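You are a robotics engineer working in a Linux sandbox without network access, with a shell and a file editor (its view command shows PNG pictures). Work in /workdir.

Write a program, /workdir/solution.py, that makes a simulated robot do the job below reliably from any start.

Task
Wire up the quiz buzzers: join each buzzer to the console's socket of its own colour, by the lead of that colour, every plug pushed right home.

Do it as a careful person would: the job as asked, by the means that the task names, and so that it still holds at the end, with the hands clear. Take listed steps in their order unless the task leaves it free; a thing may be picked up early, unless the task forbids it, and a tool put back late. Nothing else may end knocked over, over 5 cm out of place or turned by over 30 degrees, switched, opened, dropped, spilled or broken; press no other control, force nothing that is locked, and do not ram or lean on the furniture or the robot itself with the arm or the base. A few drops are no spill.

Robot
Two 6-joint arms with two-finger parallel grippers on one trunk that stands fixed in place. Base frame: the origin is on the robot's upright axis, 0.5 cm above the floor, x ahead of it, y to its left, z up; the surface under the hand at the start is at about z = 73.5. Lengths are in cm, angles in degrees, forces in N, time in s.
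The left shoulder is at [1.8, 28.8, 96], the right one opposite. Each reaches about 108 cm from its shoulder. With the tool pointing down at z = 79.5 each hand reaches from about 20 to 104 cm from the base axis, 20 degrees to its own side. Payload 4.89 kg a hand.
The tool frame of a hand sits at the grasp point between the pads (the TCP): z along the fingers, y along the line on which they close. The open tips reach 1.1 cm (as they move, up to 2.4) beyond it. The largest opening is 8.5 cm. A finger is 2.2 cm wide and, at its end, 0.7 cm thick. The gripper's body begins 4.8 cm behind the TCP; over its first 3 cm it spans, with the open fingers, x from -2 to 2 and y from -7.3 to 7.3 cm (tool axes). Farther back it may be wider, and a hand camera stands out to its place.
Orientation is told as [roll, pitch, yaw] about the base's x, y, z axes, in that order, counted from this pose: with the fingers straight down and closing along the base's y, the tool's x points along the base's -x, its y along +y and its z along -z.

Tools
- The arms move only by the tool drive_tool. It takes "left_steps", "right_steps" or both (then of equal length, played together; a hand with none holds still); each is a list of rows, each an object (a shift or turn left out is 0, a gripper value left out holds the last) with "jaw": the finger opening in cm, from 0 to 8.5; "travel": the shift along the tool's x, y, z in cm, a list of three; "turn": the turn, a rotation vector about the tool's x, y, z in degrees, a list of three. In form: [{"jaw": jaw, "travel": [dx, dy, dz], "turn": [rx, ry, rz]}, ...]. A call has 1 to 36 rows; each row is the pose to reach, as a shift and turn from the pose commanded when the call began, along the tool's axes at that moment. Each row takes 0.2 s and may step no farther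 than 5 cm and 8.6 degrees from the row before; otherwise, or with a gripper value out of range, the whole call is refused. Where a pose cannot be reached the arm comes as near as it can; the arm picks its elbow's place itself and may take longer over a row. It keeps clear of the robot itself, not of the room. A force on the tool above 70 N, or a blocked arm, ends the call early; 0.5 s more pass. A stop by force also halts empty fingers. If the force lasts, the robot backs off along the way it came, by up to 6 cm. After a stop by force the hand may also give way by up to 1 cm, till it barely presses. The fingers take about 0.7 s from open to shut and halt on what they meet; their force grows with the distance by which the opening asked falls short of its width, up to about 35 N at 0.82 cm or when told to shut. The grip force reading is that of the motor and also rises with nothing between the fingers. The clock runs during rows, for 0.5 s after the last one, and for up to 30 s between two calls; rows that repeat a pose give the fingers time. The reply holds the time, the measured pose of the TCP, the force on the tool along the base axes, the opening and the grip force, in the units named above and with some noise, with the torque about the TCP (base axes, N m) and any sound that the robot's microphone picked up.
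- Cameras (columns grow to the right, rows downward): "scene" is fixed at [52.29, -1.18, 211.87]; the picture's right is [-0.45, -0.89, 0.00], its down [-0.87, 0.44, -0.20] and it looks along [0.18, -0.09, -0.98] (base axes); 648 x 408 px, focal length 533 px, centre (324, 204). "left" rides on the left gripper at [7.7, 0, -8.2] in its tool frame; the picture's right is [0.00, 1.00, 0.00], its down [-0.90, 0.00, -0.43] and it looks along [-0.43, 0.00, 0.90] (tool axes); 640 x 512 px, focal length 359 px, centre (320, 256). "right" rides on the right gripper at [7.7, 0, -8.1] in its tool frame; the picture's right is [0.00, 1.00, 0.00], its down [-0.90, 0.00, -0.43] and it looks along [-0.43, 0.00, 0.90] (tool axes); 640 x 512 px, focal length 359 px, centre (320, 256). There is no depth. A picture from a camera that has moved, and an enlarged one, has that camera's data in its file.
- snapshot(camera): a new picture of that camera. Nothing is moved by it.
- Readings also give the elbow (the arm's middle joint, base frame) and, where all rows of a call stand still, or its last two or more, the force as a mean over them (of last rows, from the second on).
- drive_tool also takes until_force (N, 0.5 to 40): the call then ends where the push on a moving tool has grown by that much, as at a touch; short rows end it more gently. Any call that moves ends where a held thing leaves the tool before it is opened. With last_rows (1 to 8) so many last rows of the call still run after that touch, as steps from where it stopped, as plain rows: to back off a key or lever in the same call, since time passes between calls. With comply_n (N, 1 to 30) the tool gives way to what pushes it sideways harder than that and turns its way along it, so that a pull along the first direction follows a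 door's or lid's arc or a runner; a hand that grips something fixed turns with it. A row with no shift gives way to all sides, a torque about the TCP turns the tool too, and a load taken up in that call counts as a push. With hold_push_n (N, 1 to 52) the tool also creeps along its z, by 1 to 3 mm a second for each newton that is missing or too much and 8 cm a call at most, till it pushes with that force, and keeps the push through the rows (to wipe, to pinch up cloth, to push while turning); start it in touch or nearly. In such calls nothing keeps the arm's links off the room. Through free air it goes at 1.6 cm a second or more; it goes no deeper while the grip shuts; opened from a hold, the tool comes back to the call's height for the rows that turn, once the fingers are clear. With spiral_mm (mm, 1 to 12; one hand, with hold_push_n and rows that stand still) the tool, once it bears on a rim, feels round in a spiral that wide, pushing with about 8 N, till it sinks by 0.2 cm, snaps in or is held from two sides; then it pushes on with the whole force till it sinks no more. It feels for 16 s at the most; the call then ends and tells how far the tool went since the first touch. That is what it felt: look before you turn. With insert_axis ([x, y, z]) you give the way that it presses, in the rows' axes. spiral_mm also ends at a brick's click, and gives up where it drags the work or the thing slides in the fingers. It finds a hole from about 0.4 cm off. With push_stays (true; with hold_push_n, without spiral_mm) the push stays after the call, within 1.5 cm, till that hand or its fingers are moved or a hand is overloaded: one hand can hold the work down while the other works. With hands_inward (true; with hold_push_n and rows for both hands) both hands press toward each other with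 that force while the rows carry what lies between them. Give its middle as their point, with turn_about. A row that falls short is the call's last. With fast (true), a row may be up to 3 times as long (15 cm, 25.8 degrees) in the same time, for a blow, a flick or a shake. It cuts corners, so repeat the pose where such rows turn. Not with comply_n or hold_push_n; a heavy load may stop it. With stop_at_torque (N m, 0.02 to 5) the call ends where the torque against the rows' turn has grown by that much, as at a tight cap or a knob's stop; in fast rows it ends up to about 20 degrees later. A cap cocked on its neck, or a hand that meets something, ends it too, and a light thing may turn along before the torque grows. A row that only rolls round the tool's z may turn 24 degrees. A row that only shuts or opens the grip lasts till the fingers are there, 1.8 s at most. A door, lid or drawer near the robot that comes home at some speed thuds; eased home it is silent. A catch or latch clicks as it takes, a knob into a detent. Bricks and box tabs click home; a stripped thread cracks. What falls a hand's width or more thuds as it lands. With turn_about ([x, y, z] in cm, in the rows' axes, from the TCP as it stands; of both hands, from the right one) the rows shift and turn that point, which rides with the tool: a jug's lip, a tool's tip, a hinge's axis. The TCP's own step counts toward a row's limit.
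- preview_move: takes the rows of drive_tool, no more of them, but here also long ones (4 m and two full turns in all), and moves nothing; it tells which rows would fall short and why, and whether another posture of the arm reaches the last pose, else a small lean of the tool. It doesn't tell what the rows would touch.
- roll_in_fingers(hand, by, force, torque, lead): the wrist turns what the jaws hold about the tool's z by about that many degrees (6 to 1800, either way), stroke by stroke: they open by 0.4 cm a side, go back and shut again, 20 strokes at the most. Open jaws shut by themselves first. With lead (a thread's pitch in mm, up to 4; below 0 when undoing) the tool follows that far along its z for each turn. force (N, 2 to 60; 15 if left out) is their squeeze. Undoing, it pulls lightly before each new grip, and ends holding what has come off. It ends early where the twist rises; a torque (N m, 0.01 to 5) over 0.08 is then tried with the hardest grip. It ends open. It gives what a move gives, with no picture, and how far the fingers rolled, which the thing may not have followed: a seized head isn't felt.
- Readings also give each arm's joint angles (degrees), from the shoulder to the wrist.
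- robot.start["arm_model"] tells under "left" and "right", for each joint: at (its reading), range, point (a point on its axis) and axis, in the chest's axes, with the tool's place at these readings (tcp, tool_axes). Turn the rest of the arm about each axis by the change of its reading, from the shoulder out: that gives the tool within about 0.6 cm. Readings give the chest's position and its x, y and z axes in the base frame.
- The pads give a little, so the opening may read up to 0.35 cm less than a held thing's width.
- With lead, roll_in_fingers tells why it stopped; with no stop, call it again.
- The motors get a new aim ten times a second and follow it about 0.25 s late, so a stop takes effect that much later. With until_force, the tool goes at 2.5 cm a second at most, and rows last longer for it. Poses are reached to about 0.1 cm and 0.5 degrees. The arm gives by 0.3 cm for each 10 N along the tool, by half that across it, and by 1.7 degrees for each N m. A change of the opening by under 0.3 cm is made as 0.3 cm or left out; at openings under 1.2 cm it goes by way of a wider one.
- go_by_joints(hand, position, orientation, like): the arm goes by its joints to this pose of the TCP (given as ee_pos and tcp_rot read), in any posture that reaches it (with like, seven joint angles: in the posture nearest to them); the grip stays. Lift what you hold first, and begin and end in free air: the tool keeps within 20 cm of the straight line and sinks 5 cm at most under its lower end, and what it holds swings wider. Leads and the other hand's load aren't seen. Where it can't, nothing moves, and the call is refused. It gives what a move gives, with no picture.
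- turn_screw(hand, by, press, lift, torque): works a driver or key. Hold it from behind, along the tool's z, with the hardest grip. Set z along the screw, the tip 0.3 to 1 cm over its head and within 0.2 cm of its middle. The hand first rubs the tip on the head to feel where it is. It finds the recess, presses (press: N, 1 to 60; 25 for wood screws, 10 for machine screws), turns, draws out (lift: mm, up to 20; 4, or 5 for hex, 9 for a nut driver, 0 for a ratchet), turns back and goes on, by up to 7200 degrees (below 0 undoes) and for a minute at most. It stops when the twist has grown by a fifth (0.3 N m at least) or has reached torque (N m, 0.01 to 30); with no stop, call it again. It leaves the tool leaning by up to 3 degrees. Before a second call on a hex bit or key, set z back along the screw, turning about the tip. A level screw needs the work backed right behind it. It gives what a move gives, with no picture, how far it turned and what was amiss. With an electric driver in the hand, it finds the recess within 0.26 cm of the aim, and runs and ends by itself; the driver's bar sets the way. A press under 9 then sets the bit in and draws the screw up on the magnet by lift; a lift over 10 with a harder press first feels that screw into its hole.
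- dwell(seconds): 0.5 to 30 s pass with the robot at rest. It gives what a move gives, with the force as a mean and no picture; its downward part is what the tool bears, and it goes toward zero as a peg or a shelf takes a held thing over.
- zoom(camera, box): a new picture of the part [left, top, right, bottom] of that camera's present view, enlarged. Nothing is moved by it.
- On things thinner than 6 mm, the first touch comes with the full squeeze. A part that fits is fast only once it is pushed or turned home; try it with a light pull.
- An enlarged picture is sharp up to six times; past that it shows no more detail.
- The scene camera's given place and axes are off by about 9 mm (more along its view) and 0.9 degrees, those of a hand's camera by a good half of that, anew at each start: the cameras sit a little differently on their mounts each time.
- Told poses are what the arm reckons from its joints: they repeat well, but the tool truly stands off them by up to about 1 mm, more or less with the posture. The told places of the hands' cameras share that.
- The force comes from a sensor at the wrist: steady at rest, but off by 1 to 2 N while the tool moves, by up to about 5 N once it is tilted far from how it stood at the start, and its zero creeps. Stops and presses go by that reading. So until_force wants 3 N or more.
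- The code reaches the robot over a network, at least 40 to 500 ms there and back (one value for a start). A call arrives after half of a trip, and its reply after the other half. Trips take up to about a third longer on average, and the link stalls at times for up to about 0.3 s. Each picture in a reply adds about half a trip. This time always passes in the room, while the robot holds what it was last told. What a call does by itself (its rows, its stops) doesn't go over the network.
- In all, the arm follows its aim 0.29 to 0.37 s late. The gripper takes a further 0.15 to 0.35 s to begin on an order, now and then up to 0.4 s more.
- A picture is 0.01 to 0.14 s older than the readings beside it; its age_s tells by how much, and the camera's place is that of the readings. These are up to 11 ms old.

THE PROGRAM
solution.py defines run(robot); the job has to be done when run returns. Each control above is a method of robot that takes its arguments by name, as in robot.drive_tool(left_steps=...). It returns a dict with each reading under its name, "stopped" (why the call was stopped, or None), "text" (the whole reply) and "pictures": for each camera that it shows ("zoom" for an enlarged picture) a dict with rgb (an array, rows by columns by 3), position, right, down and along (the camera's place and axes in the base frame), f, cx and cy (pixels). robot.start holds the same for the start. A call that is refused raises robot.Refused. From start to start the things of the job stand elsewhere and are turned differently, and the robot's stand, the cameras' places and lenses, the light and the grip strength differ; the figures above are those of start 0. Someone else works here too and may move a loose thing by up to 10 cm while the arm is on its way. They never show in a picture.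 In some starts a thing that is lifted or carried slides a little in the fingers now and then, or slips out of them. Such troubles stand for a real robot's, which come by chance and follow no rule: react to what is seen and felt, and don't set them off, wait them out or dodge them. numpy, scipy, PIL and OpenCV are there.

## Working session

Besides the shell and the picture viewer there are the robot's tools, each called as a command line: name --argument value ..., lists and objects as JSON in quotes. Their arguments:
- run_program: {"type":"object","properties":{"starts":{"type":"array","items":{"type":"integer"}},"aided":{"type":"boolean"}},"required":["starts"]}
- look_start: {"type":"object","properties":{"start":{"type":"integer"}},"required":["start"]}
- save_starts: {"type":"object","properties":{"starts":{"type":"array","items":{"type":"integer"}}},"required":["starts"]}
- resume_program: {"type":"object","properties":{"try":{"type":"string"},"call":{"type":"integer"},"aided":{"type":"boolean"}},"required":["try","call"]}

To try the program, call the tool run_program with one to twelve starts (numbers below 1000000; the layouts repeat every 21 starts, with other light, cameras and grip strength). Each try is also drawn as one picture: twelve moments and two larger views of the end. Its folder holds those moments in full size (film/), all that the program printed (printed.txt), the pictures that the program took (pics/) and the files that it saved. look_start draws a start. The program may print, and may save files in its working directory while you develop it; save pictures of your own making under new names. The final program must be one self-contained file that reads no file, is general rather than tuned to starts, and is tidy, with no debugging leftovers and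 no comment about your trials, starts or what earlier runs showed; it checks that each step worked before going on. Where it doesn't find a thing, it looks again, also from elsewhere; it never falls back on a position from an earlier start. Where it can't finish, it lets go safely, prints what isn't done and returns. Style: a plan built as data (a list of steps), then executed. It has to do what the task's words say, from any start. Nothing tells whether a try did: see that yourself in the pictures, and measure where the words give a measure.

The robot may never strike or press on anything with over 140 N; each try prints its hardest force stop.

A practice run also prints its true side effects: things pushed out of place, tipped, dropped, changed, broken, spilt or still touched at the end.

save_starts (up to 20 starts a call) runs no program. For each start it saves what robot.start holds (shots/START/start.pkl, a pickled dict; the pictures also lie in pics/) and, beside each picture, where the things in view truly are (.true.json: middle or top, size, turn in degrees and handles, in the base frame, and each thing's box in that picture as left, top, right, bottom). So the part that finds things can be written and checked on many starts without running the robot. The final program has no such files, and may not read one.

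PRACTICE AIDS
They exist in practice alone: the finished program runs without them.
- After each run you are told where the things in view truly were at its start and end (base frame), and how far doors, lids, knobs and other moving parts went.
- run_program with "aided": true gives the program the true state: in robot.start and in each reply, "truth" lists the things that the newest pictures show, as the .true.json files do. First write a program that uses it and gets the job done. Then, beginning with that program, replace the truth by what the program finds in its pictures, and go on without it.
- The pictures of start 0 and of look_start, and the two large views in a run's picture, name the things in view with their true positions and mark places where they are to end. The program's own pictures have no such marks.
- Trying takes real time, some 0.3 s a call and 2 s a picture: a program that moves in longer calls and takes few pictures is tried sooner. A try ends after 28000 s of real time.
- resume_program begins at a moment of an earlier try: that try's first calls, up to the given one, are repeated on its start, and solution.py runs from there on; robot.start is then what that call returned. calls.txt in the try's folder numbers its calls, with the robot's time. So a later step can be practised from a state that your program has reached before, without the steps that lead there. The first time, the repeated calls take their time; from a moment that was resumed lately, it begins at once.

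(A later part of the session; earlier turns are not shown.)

run_program --starts '[242,243,244,245,246,247,248,249,250,251]'

```text
start 242: the program ran to its end; ended at 944 s after 310 calls; force stops 0; side effects: none; picture: runs/026_start242/film.png
truly, at the start (base frame, cm): red lead middle [65.6, -26.0, 74.3]; red jack plug middle [76.7, -31.5, 74.7], turned -125.0 degrees; red jack plug middle [74.6, -34.4, 74.7], turned -125.0 degrees; yellow lead middle [62.7, -32.2, 74.3]; yellow jack plug middle [73.4, -38.2, 74.7], turned -128.0 degrees; yellow jack plug middle [71.2, -41.1, 74.7], turned -128.0 degrees; green lead middle [75.3, -27.6, 74.3]; green jack plug middle [86.2, -30.0, 74.7], turned -90.0 degrees; green jack plug middle [86.2, -33.6, 74.7], turned -90.0 degrees; blue lead middle [48.0, -46.3, 74.3]; blue jack plug middle [58.1, -53.5, 74.7], turned -134.0 degrees; blue jack plug middle [55.6, -56.1, 74.7], turned -134.0 degrees; white lead middle [58.4, -37.1, 74.3]; white jack plug middle [69.1, -43.4, 74.7], turned -129.0 degrees; white jack plug middle [66.8, -46.2, 74.7], turned -129.0 degrees; purple lead middle [53.8, -43.5, 74.3]
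truly, at the end (base frame, cm): red lead middle [80.1, -19.2, 76.7]; red jack plug middle [91.9, -9.8, 77.2], turned -128.0 degrees; red jack plug middle [83.0, -37.3, 77.2], turned -128.0 degrees; yellow lead middle [76.3, -25.9, 76.8]; yellow jack plug middle [87.7, -15.1, 77.2], turned -128.0 degrees; yellow jack plug middle [77.1, -44.9, 77.2], turned -128.0 degrees; green lead middle [72.9, -25.6, 75.6]; green jack plug middle [83.5, -20.5, 77.2], turned -128.0 degrees; green jack plug middle [80.1, -41.1, 77.2], turned -128.0 degrees; blue lead middle [56.5, -47.6, 75.6]; blue jack plug middle [74.1, -48.7, 77.2], turned -128.0 degrees; blue jack plug middle [52.0, -60.8, 77.2], turned -128.0 degrees; white lead middle [53.1, -52.5, 76.3]; white jack plug middle [71.2, -52.5, 77.2], turned -128.0 degrees; white jack plug middle [47.8, -66.1, 77.2], turned -128.0 degrees; purple lead middle [50.0, -57.6, 76.6]
All twelve plugs are home.

start 243: the program ran to its end; ended at 902 s after 322 calls; force stops 0; side effects: none; picture: runs/026_start243/film.png
truly, at the start (base frame, cm): red lead middle [68.8, 25.7, 73.8]; red jack plug middle [80.5, 28.8, 74.1], turned -83.0 degrees; red jack plug middle [81.4, 25.4, 74.1], turned -84.0 degrees; yellow lead middle [71.1, 18.1, 73.7]; yellow jack plug middle [82.8, 22.2, 74.1], turned -79.0 degrees; yellow jack plug middle [83.5, 18.7, 74.1], turned -79.0 degrees; green lead middle [71.1, 30.8, 73.9]; green jack plug middle [82.5, 35.6, 74.1], turned -75.0 degrees; green jack plug middle [83.2, 33.0, 74.1], turned -72.0 degrees; blue lead middle [68.5, -3.4, 73.7]; blue jack plug middle [80.4, 0.1, 74.1], turned -82.0 degrees; blue jack plug middle [80.9, -3.4, 74.1], turned -82.0 degrees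; white lead middle [73.5, 12.5, 73.7]; white jack plug middle [85.5, 15.6, 74.1], turned -84.0 degrees; white jack plug middle [85.9, 12.0, 74.1], turned -84.0 degrees; purple lead middle [75.3, 6.1, 73.7]
truly, at the end (base frame, cm): red lead middle [76.7, 41.0, 76.3]; red jack plug middle [78.4, 56.0, 76.6], turned -84.0 degrees; yellow lead middle [78.3, 33.6, 76.2]; yellow jack plug middle [79.1, 49.3, 76.6], turned -84.0 degrees; yellow jack plug middle [92.1, 20.4, 76.6], turned -84.0 degrees; green lead middle [75.7, 30.7, 74.9]; green jack plug middle [79.8, 42.5, 76.6], turned -84.0 degrees; blue lead middle [79.1, 4.2, 75.0]; blue jack plug middle [92.6, 15.7, 76.6], turned -84.0 degrees; blue jack plug middle [85.0, -8.4, 76.6], turned -84.0 degrees; white lead middle [80.1, -1.6, 75.6]; white jack plug middle [93.1, 10.9, 76.6], turned -84.0 degrees; white jack plug middle [85.7, -15.2, 76.6], turned -84.0 degrees; purple lead middle [81.4, -7.5, 76.0]; purple jack plug middle [93.5, 6.1, 76.6], turned -84.0 degrees; purple jack plug middle [86.4, -21.9, 76.6], turned -84.0 degrees
All twelve plugs are home.

start 244: the program ran to its end; ended at 941 s after 315 calls; force stops 0; side effects: none; picture: runs/026_start244/film.png
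truly, at the start (base frame, cm): red lead middle [71.5, -5.9, 74.5]; red jack plug middle [83.8, -6.5, 74.9], turned -101.0 degrees; red jack plug middle [83.1, -10.0, 74.9], turned -101.0 degrees; yellow lead middle [66.1, -12.3, 74.5]; yellow jack plug middle [78.5, -12.4, 74.9], turned -99.0 degrees; yellow jack plug middle [77.9, -15.9, 74.9], turned -99.0 degrees; green lead middle [71.7, 1.6, 74.5]; green jack plug middle [84.1, 1.1, 74.9], turned -100.0 degrees; green jack plug middle [83.4, -2.4, 74.9], turned -100.0 degrees; blue lead middle [78.3, -35.3, 75.0]; blue jack plug middle [89.3, -41.4, 74.9], turned -137.0 degrees; blue jack plug middle [86.7, -43.9, 74.9], turned -137.0 degrees; white lead middle [69.0, -18.7, 74.5]; white jack plug middle [81.3, -19.9, 74.9], turned -104.0 degrees; white jack plug middle [80.5, -23.4, 74.9], turned -104.0 degrees; purple lead middle [68.0, -35.4, 74.5]
truly, at the end (base frame, cm): red lead middle [80.1, 6.3, 77.1]; red jack plug middle [86.2, 20.2, 77.4], turned -101.0 degrees; red jack plug middle [90.6, -8.5, 77.4], turned -102.0 degrees; yellow lead middle [79.3, -1.2, 77.0]; yellow jack plug middle [84.8, 13.5, 77.4], turned -101.0 degrees; yellow jack plug middle [88.6, -17.8, 77.4], turned -102.0 degrees; green lead middle [76.1, -3.3, 75.8]; green jack plug middle [83.5, 6.8, 77.4], turned -101.0 degrees; green jack plug middle [89.6, -13.2, 77.4], turned -102.0 degrees; blue lead middle [71.5, -29.9, 75.8]; blue jack plug middle [87.7, -22.6, 77.4], turned -102.0 degrees; blue jack plug middle [73.3, -43.3, 77.4], turned -102.0 degrees; white lead middle [70.7, -35.4, 76.3]; white jack plug middle [86.8, -27.3, 77.4], turned -101.0 degrees; white jack plug middle [72.0, -50.0, 77.4], turned -102.0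 degrees; purple lead middle [70.2, -41.4, 76.7]
All twelve plugs are home.

start 245: the program ran to its end; ended at 999 s after 331 calls; force stops 0; side effects: none; picture: runs/026_start245/film.png
truly, at the start (base frame, cm): red lead middle [68.5, 16.4, 75.0]; red jack plug middle [80.6, 19.0, 75.4], turned -86.0 degrees; red jack plug middle [80.8, 15.4, 75.4], turned -86.0 degrees; yellow lead middle [67.3, 7.5, 75.0]; yellow jack plug middle [79.0, 11.6, 75.4], turned -79.0 degrees; yellow jack plug middle [79.7, 8.1, 75.4], turned -79.0 degrees; green lead middle [69.3, 22.5, 75.0]; green jack plug middle [81.1, 26.3, 75.4], turned -80.0 degrees; green jack plug middle [81.7, 22.8, 75.4], turned -80.0 degrees; blue lead middle [69.3, -11.8, 75.0]; blue jack plug middle [81.4, -9.1, 75.4], turned -86.0 degrees; blue jack plug middle [81.6, -12.7, 75.4], turned -86.0 degrees; white lead middle [69.2, 2.0, 75.0]; white jack plug middle [81.3, 4.8, 75.4], turned -85.0 degrees; white jack plug middle [81.6, 1.2, 75.4], turned -85.0 degrees; purple lead middle [69.8, -5.2, 75.0]
truly, at the end (base frame, cm): red lead middle [73.0, 30.5, 77.6]; red jack plug middle [75.0, 45.4, 77.9], turned -85.0 degrees; red jack plug middle [87.2, 19.1, 77.9], turned -86.0 degrees; yellow lead middle [74.4, 23.0, 77.4]; yellow jack plug middle [75.6, 38.7, 77.9], turned -85.0 degrees; yellow jack plug middle [87.9, 9.6, 77.9], turned -86.0 degrees; green lead middle [71.8, 20.1, 76.2]; green jack plug middle [76.1, 31.9, 77.9], turned -85.0 degrees; green jack plug middle [87.6, 14.4, 77.9], turned -86.0 degrees; blue lead middle [74.6, -6.4, 76.3]; blue jack plug middle [88.3, 4.8, 77.9], turned -85.0 degrees; blue jack plug middle [80.2, -19.1, 77.9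], turned -86.0 degrees; white lead middle [75.5, -12.2, 76.9]; white jack plug middle [88.7, 0.0, 77.9], turned -85.0 degrees; white jack plug middle [80.8, -25.9, 77.9], turned -86.0 degrees; purple lead middle [76.7, -18.2, 77.3]
All twelve plugs are home.

start 246: the program ran to its end; ended at 1017 s after 345 calls; force stops 0; side effects: none; picture: runs/026_start246/film.png
truly, at the start (base frame, cm): red lead middle [69.2, 0.3, 73.9]; red jack plug middle [81.5, -0.1, 74.3], turned -100.0 degrees; red jack plug middle [80.8, -3.7, 74.3], turned -100.0 degrees; yellow lead middle [68.9, -8.6, 73.9]; yellow jack plug middle [81.3, -7.4, 74.3], turned -93.0 degrees; yellow jack plug middle [81.1, -11.0, 74.3], turned -93.0 degrees; green lead middle [68.6, 6.8, 73.9]; green jack plug middle [81.0, 7.3, 74.3], turned -96.0 degrees; green jack plug middle [80.6, 3.8, 74.3], turned -96.0 degrees; blue lead middle [66.6, -30.7, 73.9]; blue jack plug middle [78.9, -29.1, 74.3], turned -91.0 degrees; blue jack plug middle [78.8, -32.7, 74.3], turned -91.0 degrees; white lead middle [65.2, -14.6, 73.9]; white jack plug middle [77.6, -14.4, 74.3], turned -97.0 degrees; white jack plug middle [77.1, -17.9, 74.3], turned -97.0 degrees; purple lead middle [70.3, -22.1, 73.9]
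truly, at the end (base frame, cm): red lead middle [76.1, 11.9, 76.5]; red jack plug middle [80.1, 26.5, 76.8], turned -93.0 degrees; red jack plug middle [88.6, -1.2, 76.8], turned -93.0 degrees; yellow lead middle [76.5, 4.3, 76.4]; yellow jack plug middle [79.7, 19.7, 76.8], turned -93.0 degrees; yellow jack plug middle [88.1, -10.8, 76.8], turned -93.0 degrees; green lead middle [73.5, 1.8, 75.1]; green jack plug middle [79.4, 12.9, 76.8], turned -93.0 degrees; green jack plug middle [88.3, -6.0, 76.8], turned -93.0 degrees; blue lead middle [72.8, -24.9, 75.2]; blue jack plug middle [87.8, -15.6, 76.8], turned -93.0 degrees; blue jack plug middle [76.6, -38.2, 76.8], turned -93.0 degrees; white lead middle [72.8, -30.8, 75.9]; white jack plug middle [87.6, -20.4, 76.8], turned -93.0 degrees; white jack plug middle [76.2, -45.0, 76.8], turned -93.0 degrees; purple lead middle [73.2, -36.8, 76.2]
All twelve plugs are home.

start 247: the program ran to its end; ended at 1171 s after 365 calls; force stops 0; side effects: none; picture: runs/026_start247/film.png
truly, at the start (base frame, cm): red lead middle [72.1, -5.0, 74.6]; red jack plug middle [84.4, -4.2, 75.0], turned -95.0 degrees; red jack plug middle [84.1, -7.8, 75.0], turned -95.0 degrees; yellow lead middle [69.5, -11.3, 74.6]; yellow jack plug middle [81.8, -11.4, 75.0], turned -99.0 degrees; yellow jack plug middle [81.3, -14.9, 75.0], turned -99.0 degrees; green lead middle [72.0, 1.9, 74.6]; green jack plug middle [84.3, 2.4, 75.0], turned -96.0 degrees; green jack plug middle [84.0, -1.1, 75.0], turned -96.0 degrees; blue lead middle [78.6, -34.0, 74.7]; blue jack plug middle [90.5, -38.0, 75.0], turned -131.0 degrees; blue jack plug middle [88.1, -40.7, 75.0], turned -131.0 degrees; white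 lead middle [69.9, -20.9, 74.6]; white jack plug middle [82.1, -18.7, 75.0], turned -89.0 degrees; white jack plug middle [82.2, -22.3, 75.0], turned -89.0 degrees; purple lead middle [66.9, -31.0, 74.6]
truly, at the end (base frame, cm): red lead middle [78.6, 7.7, 77.1]; red jack plug middle [83.3, 22.0, 77.5], turned -95.0 degrees; red jack plug middle [90.5, -6.0, 77.4], turned -96.0 degrees; yellow lead middle [78.6, 0.1, 77.0]; yellow jack plug middle [82.6, 15.3, 77.5], turned -95.0 degrees; yellow jack plug middle [89.6, -15.5, 77.4], turned -96.0 degrees; green lead middle [75.6, -2.3, 75.8]; green jack plug middle [81.9, 8.5, 77.4], turned -95.0 degrees; green jack plug middle [90.0, -10.8, 77.4], turned -96.0 degrees; blue lead middle [73.6, -29.4, 75.7]; blue jack plug middle [89.1, -20.3, 77.4], turned -96.0 degrees; blue jack plug middle [76.9, -42.4, 77.4], turned -96.0 degrees; white lead middle [73.5, -34.9, 76.2]; white jack plug middle [88.6, -25.1, 77.4], turned -95.0 degrees; white jack plug middle [76.2, -49.2, 77.5], turned -96.0 degrees; purple lead middle [73.5, -40.8, 76.7]
set_aside console blue - the plug still lies in the way
All twelve plugs are home.

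start 248: the program ran to its end; ended at 1038 s after 342 calls; force stops 0; side effects: none; picture: runs/026_start248/film.png
truly, at the start (base frame, cm): red lead middle [66.1, 22.0, 74.1]; red jack plug middle [78.0, 25.5, 74.5], turned -82.0 degrees; red jack plug middle [78.5, 21.9, 74.5], turned -82.0 degrees; yellow lead middle [69.3, 15.6, 74.1]; yellow jack plug middle [81.4, 18.3, 74.5], turned -86.0 degrees; yellow jack plug middle [81.6, 14.7, 74.5], turned -86.0 degrees; green lead middle [72.2, 30.1, 74.1]; green jack plug middle [84.3, 32.9, 74.5], turned -85.0 degrees; green jack plug middle [84.6, 29.3, 74.5], turned -85.0 degrees; blue lead middle [69.5, -6.3, 74.1]; blue jack plug middle [81.6, -3.5, 74.5], turned -85.0 degrees; blue jack plug middle [81.9, -7.1, 74.5], turned -85.0 degrees; white lead middle [70.1, 9.3, 74.1]; white jack plug middle [82.4, 10.9, 74.5], turned -91.0 degrees; white jack plug middle [82.4, 7.3, 74.5], turned -91.0 degrees; purple lead middle [71.4, 1.7, 74.1]
truly, at the end (base frame, cm): red lead middle [76.0, 37.2, 76.7]; red jack plug middle [78.6, 52.1, 77.0], turned -87.0 degrees; red jack plug middle [89.7, 25.3, 77.0], turned -88.0 degrees; yellow lead middle [77.1, 29.7, 76.6]; yellow jack plug middle [78.9, 45.3, 77.0], turned -87.0 degrees; yellow jack plug middle [90.1, 15.7, 77.0], turned -88.0 degrees; green lead middle [74.4, 26.9, 75.3]; green jack plug middle [79.2, 38.5, 77.0], turned -87.0 degrees; green jack plug middle [89.9, 20.5, 77.0], turned -88.0 degrees; blue lead middle [76.2, 0.2, 75.4]; blue jack plug middle [90.3, 10.9, 77.0], turned -88.0 degrees; blue jack plug middle [81.2, -12.7, 77.0], turned -88.0 degrees; white lead middle [76.8, -5.6, 76.0]; white jack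 plug middle [90.5, 6.1, 77.0], turned -88.0 degrees; white jack plug middle [81.5, -19.5, 77.0], turned -88.0 degrees; purple lead middle [77.7, -11.5, 76.4]
All twelve plugs are home.

start 249: the program ran to its end; ended at 1149 s after 345 calls; force stops 0; side effects: none; picture: runs/026_start249/film.png
truly, at the start (base frame, cm): red lead middle [72.1, -13.3, 74.8]; red jack plug middle [84.4, -14.5, 75.2], turned -104.0 degrees; red jack plug middle [83.5, -18.0, 75.2], turned -104.0 degrees; yellow lead middle [71.2, -22.1, 74.8]; yellow jack plug middle [83.6, -22.0, 75.2], turned -98.0 degrees; yellow jack plug middle [83.1, -25.5, 75.2], turned -98.0 degrees; green lead middle [73.8, -3.5, 74.8]; green jack plug middle [85.7, -7.0, 75.2], turned -115.0 degrees; green jack plug middle [84.2, -10.3, 75.2], turned -115.0 degrees; blue lead middle [65.0, -41.2, 74.8]; blue jack plug middle [77.4, -42.5, 75.2], turned -104.0 degrees; blue jack plug middle [76.5, -45.9, 75.2], turned -104.0 degrees; white lead middle [67.3, -27.0, 74.8]; white jack plug middle [79.6, -28.3, 75.2], turned -105.0 degrees; white jack plug middle [78.7, -31.8, 75.2], turned -105.0 degrees; purple lead middle [67.1, -34.1, 74.8]
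truly, at the end (base frame, cm): red lead middle [81.2, -1.5, 77.4]; red jack plug middle [88.0, 12.0, 77.7], turned -104.0 degrees; red jack plug middle [91.0, -16.8, 77.7], turned -104.0 degrees; yellow lead middle [80.2, -9.0, 77.3]; yellow jack plug middle [86.3, 5.4, 77.7], turned -104.0 degrees; yellow jack plug middle [88.7, -26.1, 77.7], turned -104.0 degrees; green lead middle [76.8, -11.0, 76.0]; green jack plug middle [84.7, -1.2, 77.7], turned -104.0 degrees; green jack plug middle [89.9, -21.5, 77.7], turned -104.0 degrees; blue lead middle [70.9, -37.0, 76.1]; blue jack plug middle [87.5, -30.8, 77.7], turned -104.0 degrees; blue jack plug middle [72.2, -50.8, 77.7], turned -104.0 degrees; white lead middle [69.9, -42.8, 76.7]; white jack plug middle [86.3, -35.4, 77.7], turned -104.0 degrees; white jack plug middle [70.5, -57.4, 77.7], turned -104.0 degrees; purple lead middle [69.1, -48.7, 77.1]
All twelve plugs are home.

start 250: the program ran to its end; ended at 1036 s after 357 calls; force stops 0; side effects: none; picture: runs/026_start250/film.png
truly, at the start (base frame, cm): red lead middle [72.9, 1.2, 75.3]; red jack plug middle [85.2, 1.9, 75.7], turned -96.0 degrees; red jack plug middle [84.9, -1.7, 75.7], turned -96.0 degrees; yellow lead middle [71.3, -4.8, 75.3]; yellow jack plug middle [83.6, -5.0, 75.7], turned -100.0 degrees; yellow jack plug middle [83.0, -8.6, 75.7], turned -100.0 degrees; green lead middle [70.1, 10.1, 75.3]; green jack plug middle [82.5, 9.8, 75.7], turned -100.0 degrees; green jack plug middle [81.9, 6.2, 75.7], turned -100.0 degrees; blue lead middle [64.2, -26.9, 75.3]; blue jack plug middle [76.6, -26.6, 75.7], turned -97.0 degrees; blue jack plug middle [76.2, -30.2, 75.7], turned -97.0 degrees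; white lead middle [68.9, -12.5, 75.3]; white jack plug middle [81.3, -12.1, 75.7], turned -96.0 degrees; white jack plug middle [80.9, -15.7, 75.7], turned -96.0 degrees; purple lead middle [66.3, -20.7, 75.3]
truly, at the end (base frame, cm): red lead middle [78.0, 14.7, 77.8]; red jack plug middle [82.9, 29.0, 78.1], turned -96.0 degrees; red jack plug middle [89.8, 0.8, 78.1], turned -97.0 degrees; yellow lead middle [78.0, 7.1, 77.7]; yellow jack plug middle [82.1, 22.2, 78.1], turned -96.0 degrees; yellow jack plug middle [88.7, -8.7, 78.1], turned -97.0 degrees; green lead middle [74.9, 4.7, 76.4]; green jack plug middle [81.4, 15.5, 78.1], turned -96.0 degrees; green jack plug middle [89.2, -3.9, 78.1], turned -97.0 degrees; blue lead middle [72.6, -21.8, 76.5]; blue jack plug middle [88.2, -13.5, 78.1], turned -97.0 degrees; blue jack plug middle [75.6, -35.4, 78.1], turned -97.0 degrees; white lead middle [72.3, -27.8, 77.2]; white jack plug middle [87.6, -18.2, 78.1], turned -96.0 degrees; white jack plug middle [74.9, -42.2, 78.1], turned -97.0 degrees; purple lead middle [72.3, -33.8, 77.5]
connect console purple - the plug is not home
connect console blue - the plug is not home
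All twelve plugs are home.

start 251: the program ran to its end; ended at 1296 s after 430 calls; force stops 0; side effects: none; picture: runs/026_start251/film.png
truly, at the start (base frame, cm): red lead middle [67.5, 9.7, 74.0]; red jack plug middle [79.8, 10.6, 74.4], turned -94.0 degrees; red jack plug middle [79.6, 7.0, 74.4], turned -94.0 degrees; yellow lead middle [65.7, 1.4, 74.0]; yellow jack plug middle [78.0, 2.9, 74.4], turned -92.0 degrees; yellow jack plug middle [77.9, -0.7, 74.4], turned -92.0 degrees; green lead middle [67.2, 15.5, 74.0]; green jack plug middle [79.4, 17.8, 74.4], turned -87.0 degrees; green jack plug middle [79.6, 14.3, 74.4], turned -87.0 degrees; blue lead middle [69.0, -20.6, 73.9]; blue jack plug middle [81.1, -18.2, 74.4], turned -87.0 degrees; blue jack plug middle [81.3, -21.8, 74.4], turned -87.0 degrees; white lead middle [68.7, -5.5, 74.0]; white jack plug middle [81.0, -3.7, 74.4], turned -90.0 degrees; white jack plug middle [81.0, -7.3, 74.4], turned -90.0 degrees; purple lead middle [82.8, -21.2, 74.4]
truly, at the end (base frame, cm): red lead middle [74.7, 21.8, 76.3]; red jack plug middle [78.3, 37.3, 76.8], turned -90.0 degrees; red jack plug middle [88.1, 10.0, 76.8], turned -91.0 degrees; yellow lead middle [75.7, 14.8, 76.5]; yellow jack plug middle [78.2, 30.5, 76.8], turned -90.0 degrees; yellow jack plug middle [88.0, 0.4, 76.8], turned -90.0 degrees; green lead middle [72.8, 12.4, 75.2]; green jack plug middle [78.2, 23.7, 76.8], turned -90.0 degrees; green jack plug middle [88.0, 5.2, 76.8], turned -91.0 degrees; blue lead middle [73.4, -14.4, 75.2]; blue jack plug middle [88.0, -4.4, 76.8], turned -91.0 degrees; blue jack plug middle [77.8, -27.5, 76.8], turned -91.0 degrees; white lead middle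 [73.7, -20.2, 75.8]; white jack plug middle [87.9, -9.2, 76.8], turned -90.0 degrees; white jack plug middle [77.8, -34.3, 76.8], turned -91.0 degrees; purple lead middle [74.5, -25.9, 76.2]
connect console yellow - the lead was caught on its way
connect console yellow - the lead was caught on its way
connect console yellow - the lead was caught on its way
All twelve plugs are home.
```

View /workdir/runs/026_start251/film.png

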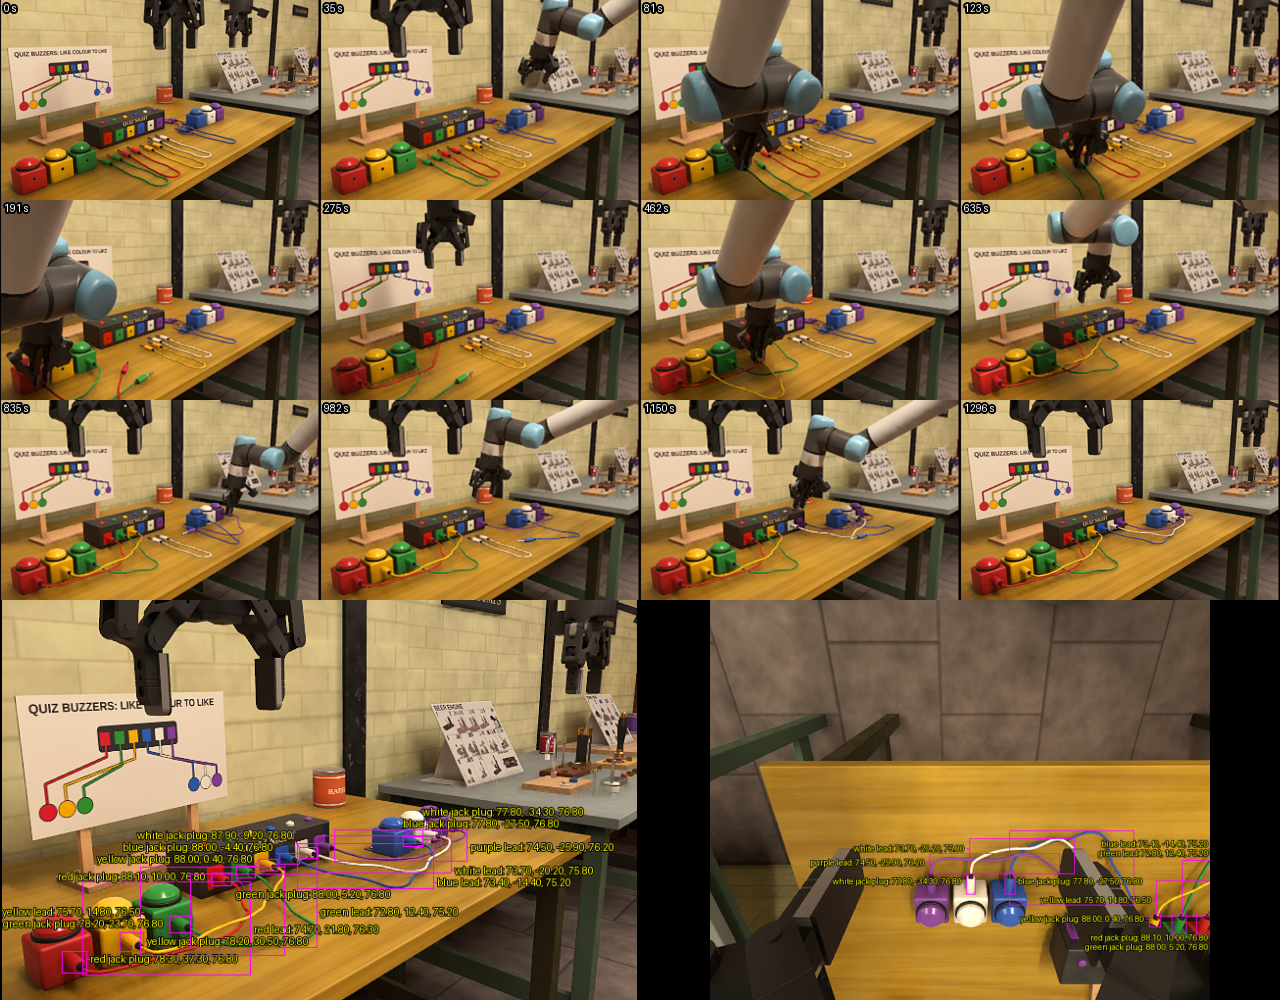

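```bash
cd /workdir; ls runs/026_start251 runs/026_start251/film; ls runs/026_start251/pics | tail -30; ls runs/026_start251/pics | wc -l; for r in runs/025_* runs/026_*; do echo $r $(grep -ci thud $r/calls.txt) $(grep -ci click $r/calls.txt); done; tail -5 runs/026_start251/calls.txt | cut -c1-400
```

```text
runs/026_start251:
calls.txt
film
film.png
pics
printed.txt
solution.py

runs/026_start251/film:
00_0s.png
01_35s.png
02_81s.png
03_123s.png
04_191s.png
05_275s.png
06_462s.png
07_635s.png
08_835s.png
09_982s.png
10_1150s.png
11_1296s.png
448_right.json
448_right.png
450_right.json
450_right.png
454_zoom.json
454_zoom.png
462_right.json
462_right.png
464_right.json
464_right.png
466_right.json
466_right.png
468_right.json
468_right.png
470_right.json
470_right.png
472_right.json
472_right.png
474_right.json
474_right.png
478_left.json
478_left.png
480_left.json
480_left.png
482_left.json
482_left.png
484_left.json
484_left.png
486_left.json
486_left.png
266
runs/025_start231 0 0
runs/025_start232 0 0
runs/025_start233 0 0
runs/025_start234 0 0
runs/025_start235 0 0
runs/025_start236 0 0
runs/025_start237 0 0
runs/025_start238 0 0
runs/025_start239 0 0
runs/025_start240 0 0
runs/025_start241 0 0
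runs/026_start242 0 0
runs/026_start243 0 0
runs/026_start244 0 0
runs/026_start245 0 0
runs/026_start246 0 0
runs/026_start247 0 0
runs/026_start248 0 0
runs/026_start249 0 0
runs/026_start250 0 0
runs/026_start251 0 0
426 1290.1 s drive_tool
427 1290.5 s snapshot
428 1292.1 s drive_tool
429 1292.5 s snapshot
430 1295.4 s drive_tool
```

```bash
cd /workdir; cat > dev/endsheet.py <<'E'
import sys, glob, cv2, numpy as np
run=sys.argv[1]
fs=sorted(glob.glob(f'/workdir/runs/{run}/pics/*.png'))[-12:]
ims=[]
for f in fs:
    im=cv2.imread(f); im=cv2.resize(im,(480,384))
    cv2.putText(im,f.split('/')[-1],(5,20),0,0.6,(0,255,255),2); ims.append(im)
cv2.imwrite('/workdir/out/end_%s.png'%run,np.vstack([np.hstack(ims[i:i+4]) for i in (0,4,8)]))
E
python dev/endsheet.py 026_start251; cat src/i_plan.py
```

```text
# ---------------------------------------------------------------- the plan

Step = namedtuple("Step", "action arguments tries")


def wiring_plan(sockets):
    """The steps, in an order in which finished leads cover none of the plugs still to be taken.

    On each side the lead of the nearest buzzer goes first, and its other plug is kept aside
    while the console's sockets are filled from the outside in.  At the end all sockets are gone
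    over again, and what is not home is mended.
    """
    plan = []
    for side in (1, -1):
        colours = sorted((colour for (kind, colour), place in sockets.items()
                          if kind == "buzzer" and side * place[1] > 0 and ("console", colour) in sockets),
                         key=lambda colour: side * sockets["buzzer", colour][1])
        plan += [Step(Wiring.connect, [("buzzer", colour)], 8) for colour in colours[:1]]
        for colour in sorted(colours, key=lambda colour: -side * sockets["console", colour][1]):
            if colour != colours[0]:
                plan += [Step(Wiring.set_aside, [("console", colours[0]), 3.5], 2),
                         Step(Wiring.connect, [("buzzer", colour)], 8),
                         Step(Wiring.set_aside, [("console", colours[0]), 9], 1)]
            plan += [Step(Wiring.connect, [("console", colour)], 8)]
    review = [Step(Wiring.connect, [name], 4) for name in sorted(sockets, key=lambda name: sockets[name][1])
              if ("buzzer", name[1]) in sockets]
    return plan + 2 * review + [Step(Wiring.withdraw, [], 3)]


def execute(job, plan):
    for step in plan:
        for _ in range(step.tries):
            try:
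                for hand in job.ready:
                    job.let_go(hand)
                step.action(job, *step.arguments)
                break
            except Failed as reason:
                print(step.action.__name__, *itertools.chain(*step.arguments[:1]), "-", reason)


def run(robot):
    job = Wiring(robot)
    execute(job, [Step(Wiring.survey, [], 3)])
    execute(job, wiring_plan(job.sockets))
    undone = [f"{colour} {kind} plug" for colour in COLOURS for kind in ("buzzer", "console")
              if not job.is_home((kind, colour))]
    print("Not home: " + ", ".join(undone) if undone else "All twelve plugs are home.")
```

View /workdir/out/end_026_start251.png

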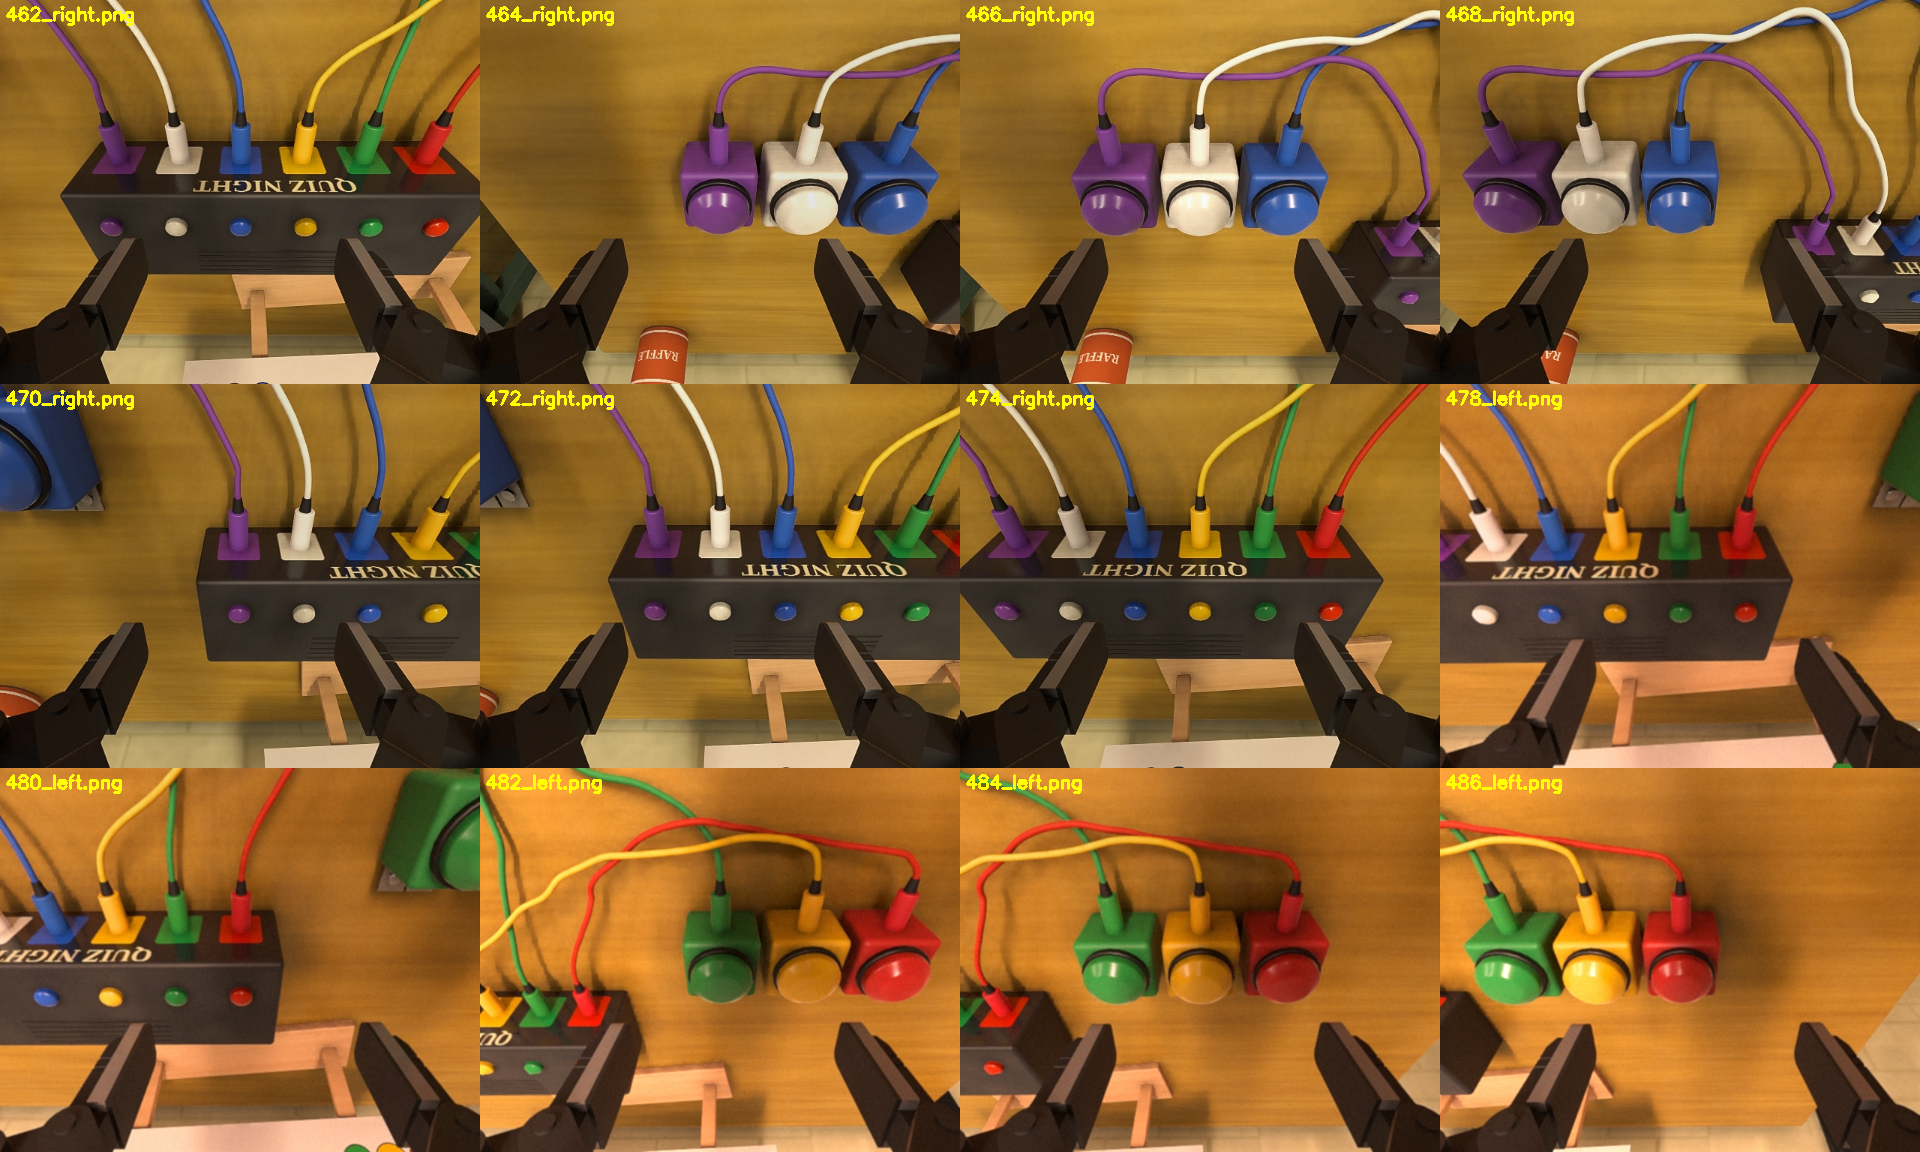

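```bash
cd /workdir; cat > dev/endall.py <<'E'
import sys, glob, cv2, numpy as np
runs=sorted(glob.glob('/workdir/runs/025_*')+glob.glob('/workdir/runs/026_*'))[:-1]
rows=[]
for r in runs:
    fs=sorted(glob.glob(r+'/pics/*.png'))
    rights=[f for f in fs if 'right' in f.split('/')[-1]]
    lefts=[f for f in fs if 'left' in f.split('/')[-1]]
    sel=[(rights[-5],(130,110,510,300)),(rights[-2],(130,110,640,300)),(lefts[-5],(60,110,500,300)),(lefts[-2],(130,110,510,300))]
    row=np.hstack([cv2.imread(f)[b[1]:b[3],b[0]:b[2]] for f,b in sel])
    cv2.putText(row,r[-3:],(5,20),0,0.7,(255,255,255),2); rows.append(row)
for k in range(0,20,7):
    cv2.imwrite('/workdir/out/endall_%d.png'%(k//7),np.vstack(rows[k:k+7]))
E
python dev/endall.py
```

```text
(no output)
```

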